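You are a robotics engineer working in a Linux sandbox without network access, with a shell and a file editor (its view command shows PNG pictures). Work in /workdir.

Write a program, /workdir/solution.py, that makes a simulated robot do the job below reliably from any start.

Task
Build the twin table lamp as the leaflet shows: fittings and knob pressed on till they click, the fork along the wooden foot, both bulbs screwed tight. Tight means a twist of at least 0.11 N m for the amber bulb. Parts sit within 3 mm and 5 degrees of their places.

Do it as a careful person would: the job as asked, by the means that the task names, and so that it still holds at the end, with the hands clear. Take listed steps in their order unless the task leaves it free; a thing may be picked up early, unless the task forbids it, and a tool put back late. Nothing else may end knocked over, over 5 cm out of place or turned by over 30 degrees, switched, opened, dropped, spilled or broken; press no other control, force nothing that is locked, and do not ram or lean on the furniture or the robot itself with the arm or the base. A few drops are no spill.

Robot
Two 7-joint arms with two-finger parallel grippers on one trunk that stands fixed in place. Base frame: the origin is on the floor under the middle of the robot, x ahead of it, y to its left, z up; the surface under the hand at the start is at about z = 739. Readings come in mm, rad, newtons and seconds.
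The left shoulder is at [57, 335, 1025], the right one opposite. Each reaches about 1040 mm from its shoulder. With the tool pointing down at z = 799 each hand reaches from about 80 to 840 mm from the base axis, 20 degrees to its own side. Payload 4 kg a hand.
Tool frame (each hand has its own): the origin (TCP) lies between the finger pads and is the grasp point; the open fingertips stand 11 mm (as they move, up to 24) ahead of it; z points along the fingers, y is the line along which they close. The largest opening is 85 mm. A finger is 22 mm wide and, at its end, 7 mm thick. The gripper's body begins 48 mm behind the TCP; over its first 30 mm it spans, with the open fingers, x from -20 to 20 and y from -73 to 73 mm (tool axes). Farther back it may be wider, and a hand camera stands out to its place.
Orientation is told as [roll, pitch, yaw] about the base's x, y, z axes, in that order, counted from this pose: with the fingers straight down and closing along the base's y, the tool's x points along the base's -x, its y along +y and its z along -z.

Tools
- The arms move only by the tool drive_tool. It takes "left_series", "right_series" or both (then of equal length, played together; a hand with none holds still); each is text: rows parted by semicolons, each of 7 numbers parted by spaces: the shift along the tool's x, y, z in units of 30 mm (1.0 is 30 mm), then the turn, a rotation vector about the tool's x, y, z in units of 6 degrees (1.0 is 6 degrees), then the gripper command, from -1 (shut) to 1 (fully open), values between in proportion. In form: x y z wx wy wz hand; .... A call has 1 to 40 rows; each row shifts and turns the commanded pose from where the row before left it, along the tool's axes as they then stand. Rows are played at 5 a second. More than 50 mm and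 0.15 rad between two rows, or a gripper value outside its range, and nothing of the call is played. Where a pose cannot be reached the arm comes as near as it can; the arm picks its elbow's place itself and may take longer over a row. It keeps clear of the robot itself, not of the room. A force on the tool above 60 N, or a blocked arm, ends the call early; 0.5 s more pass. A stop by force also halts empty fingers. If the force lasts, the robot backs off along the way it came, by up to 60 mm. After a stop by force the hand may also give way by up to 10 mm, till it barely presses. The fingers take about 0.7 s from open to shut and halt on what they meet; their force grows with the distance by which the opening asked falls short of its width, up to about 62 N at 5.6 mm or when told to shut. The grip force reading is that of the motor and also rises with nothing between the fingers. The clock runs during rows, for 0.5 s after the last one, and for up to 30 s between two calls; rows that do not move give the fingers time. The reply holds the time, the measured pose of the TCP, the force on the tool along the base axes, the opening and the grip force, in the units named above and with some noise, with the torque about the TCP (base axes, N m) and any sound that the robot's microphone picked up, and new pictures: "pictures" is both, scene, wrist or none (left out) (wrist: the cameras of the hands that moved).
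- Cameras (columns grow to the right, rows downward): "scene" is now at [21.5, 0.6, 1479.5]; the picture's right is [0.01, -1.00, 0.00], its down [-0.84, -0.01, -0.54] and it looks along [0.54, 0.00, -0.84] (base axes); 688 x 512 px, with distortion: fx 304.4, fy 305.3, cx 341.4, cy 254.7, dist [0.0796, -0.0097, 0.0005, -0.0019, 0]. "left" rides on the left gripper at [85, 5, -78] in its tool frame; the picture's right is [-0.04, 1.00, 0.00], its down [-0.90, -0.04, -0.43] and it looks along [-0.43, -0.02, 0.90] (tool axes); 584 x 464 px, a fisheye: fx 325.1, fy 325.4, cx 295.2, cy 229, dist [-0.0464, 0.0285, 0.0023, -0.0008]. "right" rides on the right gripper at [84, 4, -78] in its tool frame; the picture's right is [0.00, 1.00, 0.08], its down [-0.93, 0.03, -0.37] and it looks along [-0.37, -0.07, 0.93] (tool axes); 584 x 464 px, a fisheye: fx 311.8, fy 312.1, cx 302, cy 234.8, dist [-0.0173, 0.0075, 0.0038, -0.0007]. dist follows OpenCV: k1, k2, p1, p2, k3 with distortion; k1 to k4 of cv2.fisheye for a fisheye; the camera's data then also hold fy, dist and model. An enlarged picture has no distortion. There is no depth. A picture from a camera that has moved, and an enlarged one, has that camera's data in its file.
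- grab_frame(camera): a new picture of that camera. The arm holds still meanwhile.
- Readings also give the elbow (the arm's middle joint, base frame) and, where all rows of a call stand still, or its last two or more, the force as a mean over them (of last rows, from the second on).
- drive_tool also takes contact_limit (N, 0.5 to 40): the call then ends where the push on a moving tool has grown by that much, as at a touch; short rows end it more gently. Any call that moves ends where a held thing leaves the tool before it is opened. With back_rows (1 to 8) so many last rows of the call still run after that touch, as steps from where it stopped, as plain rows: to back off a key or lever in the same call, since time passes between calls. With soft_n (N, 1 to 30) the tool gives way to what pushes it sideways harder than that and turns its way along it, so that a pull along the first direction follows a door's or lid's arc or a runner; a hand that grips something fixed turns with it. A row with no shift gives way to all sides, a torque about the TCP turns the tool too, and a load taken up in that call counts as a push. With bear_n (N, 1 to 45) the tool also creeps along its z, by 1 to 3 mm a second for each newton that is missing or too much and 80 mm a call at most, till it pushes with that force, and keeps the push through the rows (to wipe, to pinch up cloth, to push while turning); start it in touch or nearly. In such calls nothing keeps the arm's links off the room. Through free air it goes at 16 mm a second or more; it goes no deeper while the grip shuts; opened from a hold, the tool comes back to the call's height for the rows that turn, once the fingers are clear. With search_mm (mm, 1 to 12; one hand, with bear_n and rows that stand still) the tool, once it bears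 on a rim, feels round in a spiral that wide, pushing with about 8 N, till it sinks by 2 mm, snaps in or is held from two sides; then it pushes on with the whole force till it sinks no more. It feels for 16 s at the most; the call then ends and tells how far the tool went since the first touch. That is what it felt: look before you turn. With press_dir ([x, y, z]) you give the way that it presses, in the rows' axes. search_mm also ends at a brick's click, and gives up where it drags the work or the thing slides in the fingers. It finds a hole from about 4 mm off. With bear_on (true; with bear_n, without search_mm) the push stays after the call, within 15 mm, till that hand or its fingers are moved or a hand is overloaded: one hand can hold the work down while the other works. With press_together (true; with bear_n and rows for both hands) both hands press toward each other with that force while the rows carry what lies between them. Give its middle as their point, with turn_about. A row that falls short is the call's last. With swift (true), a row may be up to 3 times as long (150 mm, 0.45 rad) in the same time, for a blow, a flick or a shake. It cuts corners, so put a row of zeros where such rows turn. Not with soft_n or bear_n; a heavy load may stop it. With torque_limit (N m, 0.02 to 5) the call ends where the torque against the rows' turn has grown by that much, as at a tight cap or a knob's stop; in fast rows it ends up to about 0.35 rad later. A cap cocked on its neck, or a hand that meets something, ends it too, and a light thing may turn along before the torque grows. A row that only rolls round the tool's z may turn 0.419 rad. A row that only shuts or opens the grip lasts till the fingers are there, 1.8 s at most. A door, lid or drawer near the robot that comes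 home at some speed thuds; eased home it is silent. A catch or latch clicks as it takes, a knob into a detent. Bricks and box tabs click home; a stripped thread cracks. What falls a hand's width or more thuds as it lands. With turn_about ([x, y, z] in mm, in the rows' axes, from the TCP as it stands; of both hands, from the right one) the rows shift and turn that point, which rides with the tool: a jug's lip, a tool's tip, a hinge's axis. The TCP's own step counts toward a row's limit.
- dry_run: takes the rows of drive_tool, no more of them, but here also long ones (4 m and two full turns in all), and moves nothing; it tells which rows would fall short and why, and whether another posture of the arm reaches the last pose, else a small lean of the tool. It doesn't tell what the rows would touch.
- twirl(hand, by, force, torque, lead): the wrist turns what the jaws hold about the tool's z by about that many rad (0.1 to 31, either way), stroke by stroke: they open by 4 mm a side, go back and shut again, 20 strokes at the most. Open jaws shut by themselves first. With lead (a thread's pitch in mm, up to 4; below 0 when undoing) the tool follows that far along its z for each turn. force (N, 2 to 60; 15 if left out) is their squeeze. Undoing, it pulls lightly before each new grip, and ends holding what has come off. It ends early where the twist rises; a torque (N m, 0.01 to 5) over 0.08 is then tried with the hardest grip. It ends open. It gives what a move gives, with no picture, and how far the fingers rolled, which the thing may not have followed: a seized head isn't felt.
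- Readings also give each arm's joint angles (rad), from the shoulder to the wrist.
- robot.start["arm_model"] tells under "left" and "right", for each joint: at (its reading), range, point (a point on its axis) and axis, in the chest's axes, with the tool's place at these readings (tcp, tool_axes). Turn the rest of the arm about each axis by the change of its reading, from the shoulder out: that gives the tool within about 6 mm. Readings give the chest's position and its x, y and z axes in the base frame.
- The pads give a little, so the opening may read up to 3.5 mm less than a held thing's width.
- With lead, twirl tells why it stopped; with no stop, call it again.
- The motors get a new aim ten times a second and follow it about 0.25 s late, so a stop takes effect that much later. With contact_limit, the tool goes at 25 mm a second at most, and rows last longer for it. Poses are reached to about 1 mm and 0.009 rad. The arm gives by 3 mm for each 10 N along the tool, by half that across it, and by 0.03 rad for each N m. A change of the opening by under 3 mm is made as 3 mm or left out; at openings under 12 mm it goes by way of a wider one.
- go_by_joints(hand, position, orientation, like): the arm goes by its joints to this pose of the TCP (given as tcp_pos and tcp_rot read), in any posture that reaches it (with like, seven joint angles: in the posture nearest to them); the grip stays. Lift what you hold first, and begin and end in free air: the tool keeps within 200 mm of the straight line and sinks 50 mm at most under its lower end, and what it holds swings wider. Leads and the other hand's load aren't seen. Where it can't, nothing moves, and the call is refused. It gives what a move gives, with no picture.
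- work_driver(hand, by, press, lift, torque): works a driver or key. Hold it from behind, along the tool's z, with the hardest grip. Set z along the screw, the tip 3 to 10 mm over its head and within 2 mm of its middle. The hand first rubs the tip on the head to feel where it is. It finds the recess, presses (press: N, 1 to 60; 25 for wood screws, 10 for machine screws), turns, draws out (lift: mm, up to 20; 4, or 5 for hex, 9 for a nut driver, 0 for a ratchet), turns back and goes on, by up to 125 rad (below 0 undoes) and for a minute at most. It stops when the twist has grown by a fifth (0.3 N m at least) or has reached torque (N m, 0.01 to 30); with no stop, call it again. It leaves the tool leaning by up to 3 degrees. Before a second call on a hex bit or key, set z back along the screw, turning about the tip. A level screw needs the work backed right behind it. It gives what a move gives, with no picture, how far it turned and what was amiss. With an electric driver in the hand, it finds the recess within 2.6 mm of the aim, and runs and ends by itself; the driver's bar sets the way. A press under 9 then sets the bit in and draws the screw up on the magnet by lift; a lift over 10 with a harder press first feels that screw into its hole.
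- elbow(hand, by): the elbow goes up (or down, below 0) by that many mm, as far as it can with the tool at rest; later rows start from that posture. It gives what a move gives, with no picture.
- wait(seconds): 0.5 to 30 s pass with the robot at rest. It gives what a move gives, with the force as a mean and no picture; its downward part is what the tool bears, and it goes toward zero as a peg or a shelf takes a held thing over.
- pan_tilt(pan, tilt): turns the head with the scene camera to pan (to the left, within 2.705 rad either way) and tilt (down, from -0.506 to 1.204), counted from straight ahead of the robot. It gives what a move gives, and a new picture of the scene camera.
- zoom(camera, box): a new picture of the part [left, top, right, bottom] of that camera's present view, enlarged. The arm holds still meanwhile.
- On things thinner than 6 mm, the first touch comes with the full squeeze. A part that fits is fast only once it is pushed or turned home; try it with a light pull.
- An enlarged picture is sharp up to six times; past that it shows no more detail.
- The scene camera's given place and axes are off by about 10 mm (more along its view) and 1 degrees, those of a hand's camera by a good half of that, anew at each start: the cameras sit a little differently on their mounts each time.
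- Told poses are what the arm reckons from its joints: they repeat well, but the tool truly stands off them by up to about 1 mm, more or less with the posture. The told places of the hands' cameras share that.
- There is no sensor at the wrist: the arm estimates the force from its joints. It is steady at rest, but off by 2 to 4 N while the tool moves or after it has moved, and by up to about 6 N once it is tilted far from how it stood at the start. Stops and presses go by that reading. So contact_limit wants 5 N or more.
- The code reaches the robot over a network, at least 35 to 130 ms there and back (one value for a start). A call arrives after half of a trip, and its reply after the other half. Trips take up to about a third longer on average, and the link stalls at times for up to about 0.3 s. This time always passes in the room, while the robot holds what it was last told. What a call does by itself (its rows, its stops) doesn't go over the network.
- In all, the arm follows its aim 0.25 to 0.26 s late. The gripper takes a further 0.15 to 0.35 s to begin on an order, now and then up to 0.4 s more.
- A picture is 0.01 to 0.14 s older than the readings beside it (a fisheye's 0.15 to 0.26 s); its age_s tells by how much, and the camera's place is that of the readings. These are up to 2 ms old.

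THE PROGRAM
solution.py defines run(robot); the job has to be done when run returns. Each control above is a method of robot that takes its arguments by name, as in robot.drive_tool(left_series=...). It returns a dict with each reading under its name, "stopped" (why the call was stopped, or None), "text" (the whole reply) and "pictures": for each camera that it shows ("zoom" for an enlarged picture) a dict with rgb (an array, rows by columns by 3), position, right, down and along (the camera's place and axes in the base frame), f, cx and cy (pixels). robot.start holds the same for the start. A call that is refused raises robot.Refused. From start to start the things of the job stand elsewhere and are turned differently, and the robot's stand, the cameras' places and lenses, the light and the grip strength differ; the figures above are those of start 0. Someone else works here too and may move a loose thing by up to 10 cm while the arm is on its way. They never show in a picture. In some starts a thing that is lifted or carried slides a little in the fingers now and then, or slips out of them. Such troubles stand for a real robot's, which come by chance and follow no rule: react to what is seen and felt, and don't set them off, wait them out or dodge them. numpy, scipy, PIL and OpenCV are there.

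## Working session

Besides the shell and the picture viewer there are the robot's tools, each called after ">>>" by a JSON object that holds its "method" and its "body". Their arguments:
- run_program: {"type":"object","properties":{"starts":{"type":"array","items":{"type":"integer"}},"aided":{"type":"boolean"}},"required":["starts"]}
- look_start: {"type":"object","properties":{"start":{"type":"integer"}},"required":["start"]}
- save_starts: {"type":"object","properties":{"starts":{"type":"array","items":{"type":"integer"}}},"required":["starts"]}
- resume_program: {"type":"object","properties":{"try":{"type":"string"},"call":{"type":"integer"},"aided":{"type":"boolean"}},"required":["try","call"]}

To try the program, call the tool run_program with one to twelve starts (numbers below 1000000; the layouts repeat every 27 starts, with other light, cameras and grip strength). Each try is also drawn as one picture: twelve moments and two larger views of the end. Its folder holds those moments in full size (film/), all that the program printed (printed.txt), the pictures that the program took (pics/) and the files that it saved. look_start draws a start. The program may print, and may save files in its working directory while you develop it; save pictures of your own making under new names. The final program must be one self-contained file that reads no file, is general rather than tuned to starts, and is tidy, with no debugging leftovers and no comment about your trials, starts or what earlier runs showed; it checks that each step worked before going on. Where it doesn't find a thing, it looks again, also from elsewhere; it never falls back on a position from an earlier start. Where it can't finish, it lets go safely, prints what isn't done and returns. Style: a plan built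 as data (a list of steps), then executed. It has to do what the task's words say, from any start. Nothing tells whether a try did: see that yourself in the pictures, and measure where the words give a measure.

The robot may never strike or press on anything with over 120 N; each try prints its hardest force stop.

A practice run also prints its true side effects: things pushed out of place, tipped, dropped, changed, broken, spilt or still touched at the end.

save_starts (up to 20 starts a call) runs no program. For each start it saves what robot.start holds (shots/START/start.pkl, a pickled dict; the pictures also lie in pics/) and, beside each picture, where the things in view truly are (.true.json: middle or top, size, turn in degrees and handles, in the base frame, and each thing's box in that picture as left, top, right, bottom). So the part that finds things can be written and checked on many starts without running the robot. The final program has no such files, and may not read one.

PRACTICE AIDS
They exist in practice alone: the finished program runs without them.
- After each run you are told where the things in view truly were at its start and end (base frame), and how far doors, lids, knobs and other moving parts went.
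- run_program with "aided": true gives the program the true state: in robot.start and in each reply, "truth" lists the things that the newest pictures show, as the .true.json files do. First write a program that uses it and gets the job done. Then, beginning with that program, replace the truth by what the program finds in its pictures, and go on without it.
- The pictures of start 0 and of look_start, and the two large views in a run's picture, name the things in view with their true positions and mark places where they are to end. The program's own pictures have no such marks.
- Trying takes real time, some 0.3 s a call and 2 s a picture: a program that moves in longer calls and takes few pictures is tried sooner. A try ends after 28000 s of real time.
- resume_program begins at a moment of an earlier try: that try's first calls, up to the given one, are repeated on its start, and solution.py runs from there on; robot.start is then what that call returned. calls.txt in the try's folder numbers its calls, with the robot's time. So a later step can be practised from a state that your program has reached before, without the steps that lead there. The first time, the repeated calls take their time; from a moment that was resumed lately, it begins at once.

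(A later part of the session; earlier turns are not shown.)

```bash
cd /workdir && sed -n 1,330p src/80_builder.py
```

```text
# ---------------------------------------------------------------- doing the steps

TABLE_GUESS = 739.0
STATIONS = [(440, 320, 0.1), (570, 330, 0.4), (720, 320, 0.45), (720, 80, 0.45), (570, 90, 0.4), (410, 80, 0.3)]
CIRCUIT = [(2.4, 0, 0), (1.2, 0.1, 0.45), (1.2, 0.1, -0.4), (0, 0.45, 0), (-1.2, 0.1, 0.4), (-1.2, 0.1, -0.45),
           (-2.4, 0.15, 0)]
ATTEMPTS = 8
THREAD = (11.0, 21.0)    # a bulb is home after a turn that lies between these
SNUG, TIGHT = 0.06, 0.3  # twists in N m; the job asks for 0.11, and the arm feels them only roughly


class LampMoved(Trouble):
    """The lamp has been seen at a new place."""


class PartTurned(Trouble):
    """A part points another way than was thought."""


class Builder:
    """Looks, takes the parts and fits them."""

    def __init__(self, robot):
        self.rig = Rig(robot)
        self.bench = self.planner = None
        self.watchful = False  # whether the head's camera can make out the foot
        self.tight = False     # whether the present bulb has been tightened
        self.doubts = []

    # ---- moving and looking

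    def travel(self, arm, pose):
        """Takes an arm to the pose through free air, with the other one parked unless it holds the lamp."""
        for other in self.rig.arms:
            if other is not arm and not other.hold:
                self.park(other)
        self.move(arm, pose)

    def park(self, arm):
        """Takes an arm out of the way; as long as it seems hemmed in, it feels its way up and out."""
        if length(arm.position - arm.parking[:3, 3]) > 15:
            way_out = [arm.pose, *arm.climb(arm.pose, arm.parking[2, 3] + 30 - arm.position[2]), arm.parking]
            for stage in arm.path(way_out, 70, 0.5):
                if not self.planner or self.planner.route(arm, arm.pose, arm.parking, arm.hold, 1.5):
                    break
                self.feel_along(arm, [stage])
            self.move(arm, arm.parking)
            arm.untwist()

    def move(self, arm, pose):
        """Goes to the pose; where the way ends near the lamp it goes in slow stages, with an eye on that."""
        waypoints = self.planner.route(arm, arm.pose, pose, arm.hold, 1.5) if self.planner else [pose]
        if not waypoints:
            raise Trouble(f"the {arm.hand} arm has no clear way")
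        wary = []
        while self.planner and waypoints and self.planner.is_near_lamp(arm, waypoints[-1]):
            wary.insert(0, waypoints.pop())
        arm.go(arm.pose, *waypoints, step=30 if arm.hold else 45)
        self.feel_along(arm, wary)

    def feel_along(self, arm, waypoints):
        for stage in arm.path([arm.pose, *waypoints], 70, 0.5):
            self.watch_lamp()
            if arm.feel(stage, limit=12, step=5):
                raise Trouble(f"the {arm.hand} hand met something on its way")

    def watch_lamp(self):
        """Sees by the head's camera whether someone has moved the lamp."""
        foot = self.bench.lamp["foot"]
        pose, merit = self.bench.spot_foot(self.rig.look(foot.middle, foot.shape.radius + STRAY))
        if self.watchful and merit > CREDIBLE and length((pose - foot.pose)[:3, 3]) > 6:
            self.bench.move_lamp(pose @ inverse(foot.pose))
            raise LampMoved("the lamp has been moved")

    def tour(self, arm, poses):
        """Wide pictures from as many of the poses as the arm can get to."""
        arm.asked_gap, views = WIDEST, []
        for pose in poses:
            if np.isfinite(arm.strain(pose)) and (not self.planner or self.planner.is_roomy(arm, pose)):
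                self.travel(arm, pose)
                views.append(arm.look_wide())
        return views

    def look_over_table(self, outward):
        return [view for arm in self.rig.arms for view in self.tour(arm, [
            tool_pose([x, arm.side * (y + outward), TABLE_GUESS + 300], arm.side * np.pi, (0, -lean))
            for x, y, lean in STATIONS])]

    def look_round(self, arm, point, distance):
        """Pictures of a point from all sides: the circuit lists the hand's roll and its outward and sideways lean."""
        bearing = heading(point - arm.shoulder)
        out, sideways = ring(bearing + np.array([0, np.pi / 2]))
        turns = [tool_pose([0, 0, 0], bearing + np.pi + roll, out * aside - sideways * ahead)
                 for roll, ahead, aside in CIRCUIT]
        poses = [shift(point - apply(turned @ arm.mount, Z * distance)) @ turned for turned in turns]
        return self.tour(arm, [arm.raised(pose, max(pose[2, 3], TABLE_GUESS + 155)) for pose in poses])

    def get_bearings(self, outward):
        """Finds the foot, calibrates both hand cameras on it, and takes stock."""
        views, shape = self.look_over_table(outward), SHAPES["foot"].scaled(0.97)
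        learn_table_colour(views, TABLE_GUESS)
        rough, merit = rough_foot(shape, Volume(views, TABLE_GUESS))
        if merit < CREDIBLE:
            raise Trouble("the foot is not to be seen")
        for arm in self.rig.arms[::-1]:
            views += self.look_round(arm, apply(rough, shape.middle), 260)
            arm.go(arm.raised(arm.pose, TABLE_GUESS + 260))
        found = calibrate(shape, rough, views)
        if found is None:
            raise Trouble("the pictures of the foot disagree")
        bench = Bench(found[0], 0.97 * found[1])
        bench.update(Volume(views, bench.table), PLAN[0])
        self.calibrate_head(bench)
        self.bench, self.planner = bench, Planner(self.rig, bench)

    def calibrate_head(self, bench):
        """Makes the head's camera see the foot where the hands' cameras see it."""
        self.clear_hands()
        foot = bench.lamp["foot"]
        view = self.rig.look(foot.middle, foot.shape.radius + STRAY)
        learn_table_colour([view], bench.table)
        seen, merit = apparent_pose(foot.shape, bench.spot_foot(view)[0], view)
        view.lens.fix = inverse(view.told) @ foot.pose @ inverse(seen) @ view.pose
        self.watchful = merit > CREDIBLE

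    def take_stock(self, step, outward):
        views = self.look_over_table(outward)
        for arm in self.rig.arms[::-1]:
            views += self.look_round(arm, np.array([560, arm.side * (100 + outward), self.bench.table]), 380)
        self.bench.update(Volume(views, self.bench.table), step)

    def sight(self, arm, part, guess):
        """A part's pose, measured from near by."""
        view = arm.look(apply(guess, part.shape.middle), part.shape.radius + 12)
        pose, merit = part.locate(guess, [view], self.bench.things(part), 1.5 if part.kind == "fork" else 0.3)
        if merit < CREDIBLE:
            raise Trouble(f"the {part.kind} is not where it was")
        if angle(pose[:3, 2], guess[:3, 2]) > 0.35:
            part.pose = pose
            raise PartTurned(f"the {part.kind} points another way")
        return pose

    def sight_load(self, arm):
        """Measures how the part sits in the fingers; returns how far that is from what was thought."""
        hold, tool = arm.hold, arm.pose
        shape, thought = hold.part.shape, tool @ hold.held
        pose, merit = hold.locate(tool, arm.look(apply(thought, shape.middle), shape.radius + 10))
        if merit < CREDIBLE:
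            raise Trouble(f"the {hold.part.kind} does not show in the fingers as it should")
        hold.held = inverse(tool) @ pose
        return length(pose[:3, 3] - thought[:3, 3])

    def sight_seat(self, arm, step, views):
        """Adds a picture of the step's seat to the views; returns the seat's pose by all of them."""
        owner = self.bench.lamp[step.onto]
        views.append(arm.look(self.mouth(step), 40))
        if arm.hold:
            views[-1].screens.append((arm.hold.part.shape, arm.pose @ arm.hold.held))
        swivel = 0.06 * (owner.kind == "fork")
        guesses = swivelled(owner.shape, owner.pose, Z, sorted({-swivel, 0, swivel}, key=abs))
        screens = self.bench.things(owner, *self.bench.loose)
        pose, merit = locate(owner.shape, guesses, views, freedom(4, 4, 0.7, 0, 0, swivel / 2), screens, span=8)
        if merit < CREDIBLE:
            self.watch_lamp()
            raise Trouble(f"the {step.onto} is not where it was")
        return self.bench.seat(step, pose)

    def sight_lamp(self):
        """Measures from above how foot and fork stand."""
        self.clear_hands()
        middle = self.bench.lamp.get("fork", self.bench.lamp["foot"]).middle
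        arm = min(self.rig.arms, key=lambda arm: abs(length(arm.shoulder - middle) - 580))
        bearing = heading(middle - arm.shoulder)
        turned = tool_pose([0, 0, 0], bearing + np.pi, -0.4 * ring(np.array(bearing + np.pi / 2)))
        arm.asked_gap = WIDEST
        self.travel(arm, arm.raised(shift(middle - apply(turned @ arm.mount, Z * 290)) @ turned, middle[2] + 185))
        if not self.bench.follow_lamp([arm.look(middle, 170)]):
            raise Trouble("the lamp is not where it was")

    def mouth(self, step):
        return self.bench.seat(step)[:3, 3] + Z * min(step.depth, 15)

    # ---- taking and putting down

    def take(self, way):
        """Closes the fingers on a part."""
        arm, hold, part = way.arm, way.hold, way.hold.part
        arm.asked_gap = hold.opening
        self.planner.missed.append(way.pick)
        self.travel(arm, hover(arm, way.pick))
        pose = self.sight(arm, part, way.pick @ hold.held)
        arm.go(backed(hold.tool(pose), LIFT))
        pose = self.sight(arm, part, pose)
        if arm.feel(hold.tool(pose)):
            raise Trouble(f"the fingers met something on their way to the {part.kind}")
        arm.settle(hold.tool(pose))
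        centred = hold.held[1, 3]
        hold.held = inverse(arm.pose) @ pose
        hold.held[1, 3] = centred
        arm.open_to(0)
        if abs(arm.gap - hold.width) > 4:
            arm.open_to(hold.opening)
            raise Trouble(f"the fingers did not close on the {part.kind}")
        arm.hold = hold
        self.planner.missed.pop()

    def take_up(self, way):
        self.take(way)
        way.arm.go(shift(Z * LIFT) @ way.arm.pose, step=10)
        self.sight_load(way.arm)

    def let_go(self, arm):
        arm.open_to(arm.hold.opening)
        self.back_off(arm)

    @staticmethod
    def back_off(arm):
        arm.go(backed(arm.pose, LIFT), hover(arm, arm.pose), step=15)

    def placing(self, arm, goals, lift, most_lean):
        """The tool's best pose for putting what it holds at one of the goals, or None."""
        for way in self.planner.placings(Way(0, arm, arm.hold, arm.pose), goals, lift, most_lean)[:10]:
            route = self.planner.route(arm, arm.pose, shift(Z * lift) @ way.place, arm.hold, 1.5)
            if route and arm.can_follow([*route, way.place]):
                return way.place
        return None

    def put_down(self, arm):
        """Puts the held part on a free spot of the table, as near to upright as it goes, or else straight down."""
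        tools = (self.placing(arm, goals, LIFT, 1.25) for goals in self.bench.resting_poses(arm.hold.part))
        tool = next((tool for tool in tools if tool is not None), None)
        if tool is not None:
            self.planner.missed.append(tool)
            self.travel(arm, shift(Z * LIFT) @ tool)
            self.planner.missed.pop()
        part = arm.hold.part
        height = part.shape.lowest(arm.pose @ arm.hold.held) - self.bench.table
        for stage in arm.line(arm.pose, shift(-Z * (height + 2)) @ arm.pose, 70, 1):
            if arm.feel(stage, limit=5):
                break
        part.pose = self.bench.at_rest(part, arm.pose @ arm.hold.held)
        if tool is None:
            self.planner.missed.append(arm.pose)
        self.let_go(arm)

    def within_reach(self, find_way, step):
        """The way that is found for the step once the lamp has been slid as near as it takes, or None."""
        for _ in range(8):
            self.clear_hands()
            way = find_way(step)
            if way or not (self.shift_lamp() or self.make_room()):
                return way
        return None

    def make_room(self):
        """Moves a loose part that bars the lamp's way toward the robot; tells whether it could."""
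        ahead = 40 * unit(self.bench.homeward)
        parts = [part for part in self.bench.loose if self.bench.lamp_gap(part.middle - ahead) < part.shape.radius]
        way = self.planner.detour({part: self.planner.picks(part) for part in parts})
        if way:
            self.take_up(way)
            self.put_down(way.arm)
        return bool(way)

    def shift_lamp(self, crowded=()):
        """Slides the lamp to where the hands have more room and reach; tells whether it could."""
        self.clear_hands()
        by = self.bench.better_stand(crowded)
        way = by is not None and self.planner.first_feasible(self.planner.slides(by))
        if not way:
            return False
        self.take(way)
        arm, start, lift = way.arm, way.arm.pose, 5 if way.hold.part.kind == "foot" else 1.5
        for offset in (Z * lift, Z * lift + by, by - Z * lift / 2):
            if arm.feel(shift(offset) @ start, limit=25):
                break
        self.bench.move_lamp(shift((arm.position - start[:3, 3]) * [1, 1, 0]))
        self.let_go(arm)
        self.sight_lamp()
        return True

    def seated_poses(self, step, seat):
        """The poses that the part may have in its seat."""
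        along_foot = heading(self.bench.lamp["foot"].pose[:3, 0]) + np.array([0, np.pi])
        return [shift(seat[:3, 3]) @ turn(Z * yaw) for yaw in (along_foot if step.kind == "fork" else ROUND)]

    def entry(self, step):
        """The goals of a step, the height from which the part comes down, and how far the tool may lean."""
        return (self.seated_poses(step, self.bench.seat(step)), step.depth * self.bench.scale + 10,
                1.25 if step.kind == "bulb" else 0.6)

    def fetch(self, step):
        """Takes up a part so that it can go into its seat; one that lies badly is put down better first."""
        for bearable in (14, 25, np.inf, np.inf, np.inf):
            parts = [part for part in self.bench.loose if part.kind == step.kind]
            if not parts:
                raise Trouble(f"no {step.kind} is to be seen")
            self.clear_hands()
            picks = {part: self.planner.picks(part) for part in parts}
            direct = self.planner.transfer(by_cost(sum(picks.values(), [])), *self.entry(step))
            detour = self.planner.detour(picks) if not direct or direct.cost > bearable else None
            way = detour if detour and (not direct or detour.cost < direct.cost - 10) else direct
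            if way:
                crowded = way.cost > bearable and self.bench.crowds(way.hold.part, 45)
            else:
                crowded = any(self.bench.crowds(part, 110) for part in parts)
            if (crowded or not direct and length(self.bench.homeward) > 170) and self.shift_lamp(parts):
                continue
            if not way:
                break
            with contextlib.suppress(PartTurned):
                self.take_up(way)
                if way is direct:
                    return way.arm
                self.put_down(way.arm)
        raise Trouble(f"no hand can take the {step.kind} to its seat")

    # ---- fitting

    def line_up(self, arm, step):
        """Brings the held part right over the mouth of its seat; returns the seat's measured pose."""
        goals, lift, most_lean = self.entry(step)
        tool = self.placing(arm, goals, lift, most_lean + 0.15)
        if tool is None:
            raise Trouble(f"the {step.kind} cannot get to its seat as it is held")
        self.travel(arm, self.planner.vantage(arm, shift(Z * lift) @ tool, self.mouth(step)))
        self.sight_load(arm)
        views = []
        seat = self.sight_seat(arm, step, views)
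        for _ in range(3):
```

```bash
cd /workdir && sed -n 330,600p src/80_builder.py
```

```text
        for _ in range(3):
            arm.go(self.over_seat(arm, step, seat, lift), step=20)
            if self.sight_load(arm) < 1.5:
                break
        seat = self.sight_seat(arm, step, views)
        arm.go(self.over_seat(arm, step, seat, lift - 6))
        arm.settle(self.over_seat(arm, step, seat, lift - 6))
        return seat

    def over_seat(self, arm, step, seat, height):
        """The nearest pose of the tool at which the held part stands upright over the seat."""
        now = arm.pose @ arm.hold.held
        goal = shift(seat[:3, 3] - now[:3, 3]) @ turn(swing(now[:3, 2], Z), now[:3, 3]) @ now
        if step.kind == "fork":
            goal = max(self.seated_poses(step, seat), key=lambda pose: pose[:3, 0] @ now[:3, 0])
        return shift(Z * height) @ arm.hold.tool(goal)

    @staticmethod
    def left_to_go(arm, seat):
        return (arm.pose @ arm.hold.held)[2, 3] - seat[2, 3]

    def lower(self, arm, seat):
        """Lowers the held part and tells whether it touched. A fork is kept along the foot: its click may lock it."""
        is_fork = arm.hold.part.kind == "fork"
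        for height in (7, -8) if is_fork else (-8,):
            touched = arm.feel(shift(Z * (height - self.left_to_go(arm, seat))) @ arm.pose, limit=6)
            if is_fork and not self.rig.clicked:
                self.sight_load(arm)
                self.turn_along_foot(arm, arm.pose @ arm.hold.held)
            if touched:
                return True
        return False

    def turn_along_foot(self, arm, pose):
        """Turns the hand about the axis of a fork in this pose, till that lies along the foot."""
        twist = self.bench.twist(pose)
        if abs(twist) > np.radians(1):
            arm.feel(turn(-Z * twist, pose[:3, 3]) @ arm.pose, limit=25)

    def enter(self, arm, step, within):
        """Leads the held part into its seat till it is within so many mm of home; returns the seat's pose."""
        for _ in range(4):
            try:
                seat = self.line_up(arm, step)
                touched = self.lower(arm, seat)
                if not self.rig.clicked:
                    self.watch_lamp()
                for force, options in ((20 if step.action == "press_on" else 9, {}), (9, {"search_mm": 3})):
                    if within < self.left_to_go(arm, seat) < 25:
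                        arm.bear(force, **options)
                        arm.bear(1)
                if self.rig.clicked or touched and self.left_to_go(arm, seat) < within:
                    return seat
            except LampMoved as moved:
                print(f"{step.name}: {moved}")
            rise = max(step.depth + 10 - self.left_to_go(arm, self.bench.seat(step)), 0)
            arm.feel(shift(Z * rise) @ arm.pose, limit=25)
        raise Trouble(f"the {step.kind} does not go into its seat")

    def leave_in_seat(self, arm, step, seat):
        """Lets the part go and sees that it stays; returns the pose in which it is seen."""
        part = self.bench.lamp[step.name] = arm.hold.part
        self.bench.loose = [other for other in self.bench.loose if other is not part]
        part.pose = shift(Z * max(self.left_to_go(arm, seat), 0)) @ seat
        self.let_go(arm)
        pose, merit = self.bench.in_seat(step, seat, [arm.look(part.middle, part.shape.radius + 12)])
        if merit < CREDIBLE:
            raise Trouble(f"the {step.name} does not show in its seat")
        part.pose[:3, :3] = pose[:3, :3]
        return pose

    def press(self, arm, forces):
        """Pushes down harder and harder till there is a click, then eases off."""
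        for force in forces:
            if not self.rig.clicked:
                arm.bear(force)
        arm.bear(1)

    def press_on(self, step, flips=2):
        """Presses a part into its seat till it clicks: as it is held, and if need be with the shut fingertips."""
        if step.kind == "cap" and step.name in self.bench.lamp and not self.rig.clicked:
            self.take_off(step)
        if step.name not in self.bench.lamp:
            self.within_reach(self.planner.pressing, step)
            arm, self.rig.clicked = self.fetch(step), False
            seat = self.enter(arm, step, step.depth * self.bench.scale - 3)
            self.press(arm, (14, 22))
            self.leave_in_seat(arm, step, seat)
        part = self.bench.lamp[step.name]
        if not self.rig.clicked:
            if step.kind == "fork" and abs(self.bench.twist(part.pose)) > np.radians(1.5):
                self.straighten(step)
            self.press_with_fingertips(step)
        part.pose[2, 3] = self.bench.seat(step)[2, 3]
        if not self.rig.clicked and step.kind == "stem" and flips:  # its two ends look alike
            part.pose = turn(X * np.pi, part.middle) @ part.pose
            self.bench.loose.append(self.bench.lamp.pop(step.name))
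            self.press_on(step, flips - 1)
        elif not self.rig.clicked:
            self.doubts.append(f"the {step.name} sits home, but no click was heard")

    def take_off(self, step):
        """Puts a part that may sit cocked back on the table, unless it withstands a light pull."""
        way = self.planner.first_feasible(self.planner.picks(self.bench.lamp[step.name]))
        if way:
            self.take(way)
            start = way.arm.pose
            if way.arm.feel(shift(Z * LIFT) @ start, limit=7):
                way.arm.feel(start, limit=25)
            else:
                self.bench.loose.append(self.bench.lamp.pop(step.name))
            self.clear_hands()

    def press_with_fingertips(self, step):
        """Bears squarely on the part; only if that is out of reach, at a lean, which tends to cock it."""
        part = self.bench.lamp[step.name]
        for _ in range(2):
            way = self.within_reach(self.planner.pressing, step) or self.planner.pressing(step, (0.08, 0.15, 0.3))
            if not way:
                raise Trouble(f"no hand can press on the {step.name}")
            home = self.bench.seat(step)[2, 3]
            if not self.come_down(way, part, gap=0, beyond=10 + part.pose[2, 3] - home):
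                raise Trouble(f"the fingers did not meet the {step.name}")
            self.press(way.arm, (25, 35, 45, 54))
            proud = (way.arm.pose @ way.hold.held)[2, 3] - home
            self.back_off(way.arm)
            if self.rig.clicked:
                return
            self.planner.missed.append(way.pick)
        if not -4 < proud < 2 + PAD_HALF_WIDTH * angle(way.pick[:3, 2], -Z):
            raise Trouble(f"the {step.name} has not clicked home")

    def come_down(self, way, guide, gap, beyond=0):
        """Lowers a hand on to the lamp, aiming by the guide; tells whether it touched something."""
        arm, way.arm.asked_gap = way.arm, gap
        self.travel(arm, hover(arm, way.pick))
        tool = shift((self.sight(arm, guide, guide.pose) - guide.pose)[:3, 3]) @ way.pick
        arm.go(shift(Z * 30) @ tool)
        arm.settle(shift(Z * 30) @ tool)
        touched = arm.feel(shift(-Z * beyond) @ tool)
        self.watch_lamp()
        return touched

    def set_on(self, step):
        """Sets a shade over its bulb; it is down on the holder's brim if its top is right over the holder."""
        def is_askew(pose, seat):
            return length((apply(pose, 2 * self.bench.shapes[step.kind].middle) - seat[:3, 3])[:2]) > 4

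        if step.name in self.bench.lamp and is_askew(self.bench.lamp[step.name].pose, self.bench.seat(step)):
            self.bench.loose.append(self.bench.lamp.pop(step.name))
        if step.name not in self.bench.lamp:
            arm = self.fetch(step)
            seat = self.enter(arm, step, 6)
            if is_askew(self.leave_in_seat(arm, step, seat), seat):
                raise Trouble(f"the {step.name} does not sit on its holder")

    def screw_in(self, step):
        """Stands a bulb in its socket and turns it tight, while the other hand keeps the holder from turning along."""
        if step.name not in self.bench.lamp:
            self.within_reach(self.planner.turning, step)
            arm = self.fetch(step)
            self.leave_in_seat(arm, step, self.enter(arm, step, 11 * self.bench.scale))
        if not self.tight:
            ways = self.within_reach(self.planner.turning, step)
            if not ways:
                raise Trouble(f"the two hands cannot get at the {step.name}")
            self.turn_bulb(step, *ways)
            self.sight_lamp()
        if not self.tight:
            raise Trouble(f"the {step.name} does not get tight")

    def turn_bulb(self, step, steadying, turning):
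        arm, bulb = turning.arm, turning.hold.part
        self.take(steadying)
        if self.come_down(turning, self.bench.lamp[step.onto], turning.hold.opening):
            raise Trouble(f"the fingers met something on their way to the {step.name}")
        self.tight = self.run_down(arm) and self.tighten(arm)
        bulb.pose = self.bench.seat(step)
        arm.open_to(turning.hold.opening)
        self.back_off(arm)
        arm.unwind()

    @staticmethod
    def run_down(arm):
        """Turns a bulb gently and tells whether it got home; one that jams on the way is cocked, and is undone."""
        rolled = 0.0
        for torque in (SNUG, SNUG, 2 * SNUG, 3 * SNUG):
            rolled += arm.twirl(THREAD[1] - rolled, 10, torque)[0]
            if rolled > THREAD[0]:
                return True
        arm.twirl(-THREAD[1], 25, 2 * TIGHT)
        return False

    @staticmethod
    def tighten(arm):
        """Twists a snug bulb till it gives no more; tells whether it came to that."""
        twists = (arm.twirl(1.5, 25, TIGHT) for _ in range(8))
        return any(resisted and rolled < 0.08 for rolled, resisted in twists)

    def straighten(self, step):
        """Sees whether the fork lies along the foot, and turns it if not: by a shade, once these are on."""
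        fork = self.bench.lamp[step.name]
        shades = [part for part in self.bench.crown if part.kind == "shade"]
        for allowed in np.radians([3, 3.5, 4.5] if shades else [1.5, 2, 2.5, 3]):
            self.sight_lamp()
            if abs(self.bench.twist(fork.pose)) < allowed:
                return
            self.clear_hands()
            way = self.planner.first_feasible(by_cost(sum(map(self.planner.picks, shades or [fork]), [])))
            if way:
                self.take(way)
                self.turn_along_foot(way.arm, fork.pose)
                self.let_go(way.arm)
        raise Trouble("the fork does not lie along the foot")

    # ---- the whole job

    def clear_hands(self):
        """Puts down whatever is held and takes both hands out of the way."""
        for arm in sorted(self.rig.arms, key=lambda arm: (bool(arm.hold), arm.position[2])):
            if arm.hold and arm.hold.part in self.bench.lamp.values():
                self.let_go(arm)
            elif arm.hold:
                self.put_down(arm)
            elif self.planner and not self.planner.is_roomy(arm, arm.pose):
                with contextlib.suppress(Trouble):
                    self.back_off(arm)
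            self.park(arm)

    def carry_out(self, step):
        """Does a step; after trouble it clears the hands, looks over the table anew and tries again."""
        self.rig.clicked = self.tight = False
        for attempt in range(ATTEMPTS):
            outward = (0, 0, 200, -60)[attempt % 4]
            try:
                if self.bench and attempt:
                    with contextlib.suppress(LampMoved):
                        self.watch_lamp()
                self.clear_hands()
                if not self.bench:
                    self.get_bearings(outward)
                elif attempt:
                    self.take_stock(step, outward)
                getattr(self, step.action)(step)
                return True
            except (Trouble, ValueError, cv2.error) as trouble:  # the last two come of pictures that show too little
                print(f"{step.name}: {trouble}")
        return False


def run(robot):
    builder = Builder(robot)
    for arm in builder.rig.arms:
        arm.unwind()
    undone = list(itertools.dropwhile(builder.carry_out, PLAN))
    try:
        builder.clear_hands()
    except Trouble as trouble:
        builder.doubts.append(f"the hands are not clear, since {trouble}")
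    faults = [f"{step.action} {step.name}" for step in undone] + builder.doubts
    print("Not done: " + "; ".join(faults) if faults else "The lamp is built.")
```

>>> {"method": "run_program", "body": {"starts": [296,323,293,270,271,272]}}

```text
start 296: the program ran to its end; ended at 1201 s after 509 calls; force stops 0; side effects: none; picture: runs/049_start296/film.png
truly, at the start (base frame, mm): wooden lamp foot middle [596.0, -122.0, 767.0], turned -99.0 degrees; drilled pipe shade middle [422.0, -7.0, 773.0], turned -70.0 degrees; drilled pipe shade middle [711.0, 100.0, 773.0], turned 110.0 degrees; black dimmer knob middle [692.0, -421.0, 748.0], turned 78.0 degrees; white stem pipe middle [506.0, 60.0, 777.0], turned -95.0 degrees; grey pipe fork middle [724.0, -36.0, 790.0], turned -98.0 degrees; red end cap middle [616.0, 127.0, 749.0], turned 88.0 degrees; black lamp holder middle [481.0, -313.0, 762.0], turned 73.0 degrees; amber bulb middle [725.0, -176.0, 753.0], turned -21.0 degrees; black lamp holder middle [460.0, -162.0, 762.0], turned -121.0 degrees; amber bulb middle [694.0, -320.0, 753.0], turned 121.0 degrees; four-hole block middle [613.0, -301.0, 749.0], turned -96.0 degrees; blue gland nut middle [614.0, 202.0, 763.0], turned -88.0 degrees; cream lamp holder middle [565.0, 320.0, 759.0], turned -98.0 degrees; white cable gland middle [662.0, 204.0, 759.0], turned -88.0 degrees; drilled parts block middle [662.0, 204.0, 751.0], turned -88.0 degrees
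truly, at the end (base frame, mm): wooden lamp foot middle [597.0, -123.0, 767.0], turned -100.0 degrees; drilled pipe shade middle [597.0, -182.0, 931.0], turned -100.0 degrees; drilled pipe shade middle [618.0, -67.0, 931.0], turned 95.0 degrees; black dimmer knob middle [562.0, -172.0, 781.0], turned 107.0 degrees; white stem pipe middle [608.0, -125.0, 812.0], turned -126.0 degrees; grey pipe fork middle [608.0, -125.0, 863.0], turned -100.0 degrees; red end cap middle [608.0, -125.0, 888.0], turned 88.0 degrees; black lamp holder middle [597.0, -182.0, 905.0], turned 91.0 degrees; amber bulb middle [597.0, -182.0, 940.0], turned 177.0 degrees; black lamp holder middle [618.0, -67.0, 905.0], turned -121.0 degrees; amber bulb middle [618.0, -67.0, 940.0], turned 178.0 degrees; cream lamp holder middle [565.0, 320.0, 759.0], turned -98.0 degrees; four-hole block middle [613.0, -301.0, 749.0], turned -96.0 degrees; black lamp body middle [823.0, 564.0, 797.0], turned -97.0 degrees; silver reflector cone middle [665.0, 285.0, 756.0], turned 89.0 degrees
The lamp is built.

start 323: the program ran to its end; ended at 1289 s after 557 calls; force stops 0; side effects: none; picture: runs/049_start323/film.png
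truly, at the start (base frame, mm): wooden lamp foot middle [596.0, -122.0, 767.0], turned -99.0 degrees; drilled pipe shade middle [422.0, -7.0, 773.0], turned -70.0 degrees; drilled pipe shade middle [711.0, 100.0, 773.0], turned 110.0 degrees; black dimmer knob middle [692.0, -421.0, 748.0], turned 78.0 degrees; white stem pipe middle [506.0, 60.0, 777.0], turned -95.0 degrees; grey pipe fork middle [724.0, -36.0, 790.0], turned -98.0 degrees; red end cap middle [616.0, 127.0, 749.0], turned 88.0 degrees; black lamp holder middle [481.0, -313.0, 762.0], turned 73.0 degrees; amber bulb middle [726.0, -177.0, 753.0], turned -21.0 degrees; black lamp holder middle [460.0, -162.0, 762.0], turned -121.0 degrees; amber bulb middle [694.0, -318.0, 753.0], turned 121.0 degrees; blue gland nut middle [614.0, 202.0, 763.0], turned -88.0 degrees; white cable gland middle [662.0, 204.0, 759.0], turned -88.0 degrees; drilled parts block middle [662.0, 204.0, 751.0], turned -88.0 degrees; cream lamp holder middle [565.0, 320.0, 759.0], turned -98.0 degrees; opal bulb middle [714.0, 205.0, 771.0], turned -88.0 degrees
truly, at the end (base frame, mm): wooden lamp foot middle [596.0, -123.0, 767.0], turned -99.0 degrees; drilled pipe shade middle [598.0, -182.0, 931.0], turned -100.0 degrees; drilled pipe shade middle [615.0, -67.0, 931.0], turned 94.0 degrees; black dimmer knob middle [562.0, -172.0, 781.0], turned -177.0 degrees; white stem pipe middle [607.0, -124.0, 812.0], turned -124.0 degrees; grey pipe fork middle [607.0, -124.0, 863.0], turned -99.0 degrees; red end cap middle [607.0, -124.0, 888.0], turned 103.0 degrees; black lamp holder middle [616.0, -67.0, 904.0], turned 121.0 degrees; amber bulb middle [598.0, -182.0, 940.0], turned 177.0 degrees; black lamp holder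 middle [598.0, -182.0, 905.0], turned -135.0 degrees; amber bulb middle [615.0, -67.0, 939.0], turned 27.0 degrees; cream lamp holder middle [565.0, 320.0, 759.0], turned -98.0 degrees; four-hole block middle [613.0, -301.0, 749.0], turned -96.0 degrees; black lamp body middle [823.0, 564.0, 797.0], turned -97.0 degrees; silver reflector cone middle [665.0, 285.0, 756.0], turned 89.0 degrees; slim shade jar middle [789.0, 337.0, 787.0], turned -74.0 degrees
first holder: the holder is not where it was
The lamp is built.

start 293: the program ran to its end; ended at 1614 s after 672 calls; force stops 0; side effects: none; picture: runs/049_start293/film.png
truly, at the start (base frame, mm): wooden lamp foot middle [587.0, -8.0, 777.0], turned -177.0 degrees; drilled pipe shade middle [572.0, 96.0, 783.0], turned -89.0 degrees; drilled pipe shade middle [701.0, 292.0, 783.0], turned 16.0 degrees; black dimmer knob middle [777.0, -83.0, 758.0], turned 57.0 degrees; white stem pipe middle [607.0, 252.0, 787.0], turned -74.0 degrees; grey pipe fork middle [758.0, 165.0, 801.0], turned -94.0 degrees; red end cap middle [540.0, 269.0, 759.0], turned -147.0 degrees; black lamp holder middle [507.0, -172.0, 772.0], turned 94.0 degrees; amber bulb middle [733.0, 14.0, 763.0], turned -90.0 degrees; black lamp holder middle [431.0, -183.0, 772.0], turned -172.0 degrees; amber bulb middle [740.0, -250.0, 763.0], turned -33.0 degrees; blue gland nut middle [570.0, 349.0, 773.0], turned -60.0 degrees; white cable gland middle [613.0, 373.0, 769.0], turned -60.0 degrees; cream lamp holder middle [489.0, 418.0, 768.0], turned -40.0 degrees; drilled parts block middle [613.0, 373.0, 761.0], turned -60.0 degrees; opal bulb middle [658.0, 399.0, 781.0], turned -60.0 degrees
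truly, at the end (base frame, mm): wooden lamp foot middle [527.0, -7.0, 777.0], turned -177.0 degrees; drilled pipe shade middle [469.0, -22.0, 943.0], turned -104.0 degrees; drilled pipe shade middle [587.0, -16.0, 943.0], turned -104.0 degrees; black dimmer knob middle [471.0, 16.0, 791.0], turned 74.0 degrees; white stem pipe middle [528.0, -18.0, 823.0], turned 14.0 degrees; grey pipe fork middle [528.0, -18.0, 875.0], turned -177.0 degrees; red end cap middle [528.0, -18.0, 900.0], turned 136.0 degrees; black lamp holder middle [469.0, -22.0, 917.0], turned 109.0 degrees; amber bulb middle [470.0, -22.0, 952.0], turned -126.0 degrees; black lamp holder middle [587.0, -15.0, 917.0], turned -162.0 degrees; amber bulb middle [587.0, -15.0, 952.0], turned 140.0 degrees; cream lamp holder middle [489.0, 418.0, 768.0], turned -40.0 degrees; silver reflector cone middle [597.0, 465.0, 765.0], turned 53.0 degrees; slim shade jar middle [700.0, 556.0, 792.0], turned -118.0 degrees; opal bulb middle [658.0, 399.0, 781.0], turned -60.0 degrees; blue gland nut middle [570.0, 349.0, 773.0], turned -60.0 degrees
stem: the stem slipped out of the fingers
cap: the fingers did not close on the cap
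The lamp is built.

start 270: the program ran to its end; ended at 1082 s after 472 calls; force stops 0; side effects: none; picture: runs/049_start270/film.png
truly, at the start (base frame, mm): wooden lamp foot middle [354.0, 72.0, 766.0], turned 49.0 degrees; drilled pipe shade middle [580.0, 73.0, 772.0], turned -175.0 degrees; drilled pipe shade middle [591.0, 199.0, 772.0], turned 179.0 degrees; black dimmer knob middle [698.0, -43.0, 748.0], turned 87.0 degrees; white stem pipe middle [512.0, 232.0, 777.0], turned -114.0 degrees; grey pipe fork middle [742.0, 101.0, 790.0], turned -73.0 degrees; red end cap middle [654.0, 145.0, 749.0], turned -53.0 degrees; black lamp holder middle [741.0, -167.0, 762.0], turned -96.0 degrees; amber bulb middle [608.0, -258.0, 753.0], turned -73.0 degrees; black lamp holder middle [502.0, -147.0, 762.0], turned 49.0 degrees; amber bulb middle [715.0, -95.0, 753.0], turned 179.0 degrees; four-hole block middle [592.0, -121.0, 749.0], turned -58.0 degrees; opal bulb middle [637.0, 282.0, 770.0], turned -141.0 degrees; blue gland nut middle [574.0, 361.0, 763.0], turned -141.0 degrees; white cable gland middle [605.0, 323.0, 759.0], turned -141.0 degrees; drilled parts block middle [605.0, 323.0, 750.0], turned -141.0 degrees
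truly, at the end (base frame, mm): wooden lamp foot middle [354.0, 72.0, 766.0], turned 49.0 degrees; drilled pipe shade middle [308.0, 36.0, 930.0], turned 169.0 degrees; drilled pipe shade middle [384.0, 124.0, 930.0], turned 163.0 degrees; black dimmer knob middle [410.0, 96.0, 781.0], turned 147.0 degrees; white stem pipe middle [346.0, 80.0, 812.0], turned -147.0 degrees; grey pipe fork middle [346.0, 80.0, 862.0], turned -131.0 degrees; red end cap middle [346.0, 80.0, 887.0], turned -129.0 degrees; black lamp holder middle [384.0, 124.0, 904.0], turned -50.0 degrees; amber bulb middle [384.0, 124.0, 939.0], turned -76.0 degrees; black lamp holder middle [308.0, 35.0, 904.0], turned -34.0 degrees; amber bulb middle [308.0, 36.0, 939.0], turned -70.0 degrees; cream lamp holder middle [576.0, 474.0, 758.0], turned -47.0 degrees; slim shade jar middle [706.0, 531.0, 789.0], turned -74.0 degrees; blue gland nut middle [574.0, 361.0, 763.0], turned -141.0 degrees; silver reflector cone middle [641.0, 432.0, 756.0], turned 40.0 degrees; white cable gland middle [605.0, 323.0, 759.0], turned -141.0 degrees
The lamp is built.

start 271: the program ran to its end; ended at 1152 s after 501 calls; force stops 0; side effects: none; picture: runs/049_start271/film.png
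truly, at the start (base frame, mm): wooden lamp foot middle [523.0, -19.0, 770.0], turned 10.0 degrees; drilled pipe shade middle [609.0, 164.0, 776.0], turned -119.0 degrees; drilled pipe shade middle [767.0, 223.0, 776.0], turned -137.0 degrees; black dimmer knob middle [616.0, 241.0, 751.0], turned 19.0 degrees; white stem pipe middle [627.0, 109.0, 781.0], turned -62.0 degrees; grey pipe fork middle [703.0, 24.0, 788.0], turned -67.0 degrees; red end cap middle [802.0, 51.0, 752.0], turned 50.0 degrees; black lamp holder middle [503.0, -253.0, 765.0], turned 154.0 degrees; amber bulb middle [710.0, -352.0, 756.0], turned -74.0 degrees; black lamp holder middle [499.0, -131.0, 765.0], turned 50.0 degrees; amber bulb middle [750.0, -224.0, 756.0], turned -120.0 degrees; blue gland nut middle [611.0, 303.0, 766.0], turned -96.0 degrees; white cable gland middle [660.0, 298.0, 762.0], turned -96.0 degrees; four-hole block middle [622.0, -216.0, 752.0], turned -96.0 degrees; drilled parts block middle [660.0, 298.0, 754.0], turned -96.0 degrees; opal bulb middle [713.0, 292.0, 774.0], turned -96.0 degrees
truly, at the end (base frame, mm): wooden lamp foot middle [523.0, -19.0, 770.0], turned 10.0 degrees; drilled pipe shade middle [580.0, 2.0, 938.0], turned -133.0 degrees; drilled pipe shade middle [462.0, -18.0, 938.0], turned 163.0 degrees; black dimmer knob middle [582.0, -37.0, 785.0], turned 65.0 degrees; white stem pipe middle [521.0, -8.0, 817.0], turned -31.0 degrees; grey pipe fork middle [521.0, -8.0, 869.0], turned -170.0 degrees; red end cap middle [521.0, -8.0, 894.0], turned 35.0 degrees; black lamp holder middle [462.0, -18.0, 911.0], turned -177.0 degrees; amber bulb middle [580.0, 2.0, 947.0], turned 60.0 degrees; black lamp holder middle [580.0, 2.0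, 911.0], turned 51.0 degrees; amber bulb middle [462.0, -18.0, 947.0], turned -108.0 degrees; cream lamp holder middle [680.0, 377.0, 761.0], turned -48.0 degrees; blue gland nut middle [611.0, 303.0, 766.0], turned -96.0 degrees; slim shade jar middle [789.0, 440.0, 785.0], turned -62.0 degrees; white cable gland middle [660.0, 298.0, 762.0], turned -96.0 degrees; drilled parts block middle [660.0, 298.0, 754.0], turned -96.0 degrees
The lamp is built.

start 272: the program ran to its end; ended at 1318 s after 544 calls; force stops 0; side effects: none; picture: runs/049_start272/film.png
truly, at the start (base frame, mm): wooden lamp foot middle [598.0, 7.0, 761.0], turned -87.0 degrees; drilled pipe shade middle [753.0, 242.0, 767.0], turned -80.0 degrees; drilled pipe shade middle [565.0, 219.0, 767.0], turned 50.0 degrees; black dimmer knob middle [519.0, -300.0, 743.0], turned 56.0 degrees; white stem pipe middle [479.0, 116.0, 772.0], turned -108.0 degrees; grey pipe fork middle [777.0, 58.0, 785.0], turned -149.0 degrees; red end cap middle [625.0, 208.0, 744.0], turned 3.0 degrees; black lamp holder middle [472.0, -27.0, 757.0], turned -61.0 degrees; amber bulb middle [780.0, -238.0, 748.0], turned 170.0 degrees; black lamp holder middle [528.0, -166.0, 757.0], turned 7.0 degrees; amber bulb middle [680.0, 64.0, 748.0], turned 118.0 degrees; four-hole block middle [650.0, -234.0, 743.0], turned -92.0 degrees; opal bulb middle [612.0, 291.0, 765.0], turned -118.0 degrees; blue gland nut middle [523.0, 339.0, 758.0], turned -118.0 degrees; white cable gland middle [566.0, 316.0, 754.0], turned -118.0 degrees; drilled parts block middle [566.0, 316.0, 745.0], turned -118.0 degrees
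truly, at the end (base frame, mm): wooden lamp foot middle [538.0, -12.0, 761.0], turned -87.0 degrees; drilled pipe shade middle [546.0, 48.0, 926.0], turned -66.0 degrees; drilled pipe shade middle [552.0, -69.0, 926.0], turned -25.0 degrees; black dimmer knob middle [514.0, -68.0, 775.0], turned 86.0 degrees; white stem pipe middle [549.0, -11.0, 807.0], turned -122.0 degrees; grey pipe fork middle [549.0, -11.0, 858.0], turned -87.0 degrees; red end cap middle [549.0, -11.0, 882.0], turned 93.0 degrees; black lamp holder middle [546.0, 47.0, 899.0], turned -45.0 degrees; amber bulb middle [551.0, -69.0, 935.0], turned 39.0 degrees; black lamp holder middle [552.0, -69.0, 900.0], turned 21.0 degrees; amber bulb middle [546.0, 47.0, 934.0], turned 99.0 degrees; cream lamp holder middle [561.0, 413.0, 753.0], turned -95.0 degrees; black lamp body middle [665.0, 716.0, 791.0], turned -53.0 degrees; blue gland nut middle [523.0, 339.0, 758.0], turned -118.0 degrees; slim shade jar middle [724.0, 454.0, 781.0], turned -147.0 degrees; silver reflector cone middle [658.0, 409.0, 751.0], turned 87.0 degrees
The lamp is built.
```

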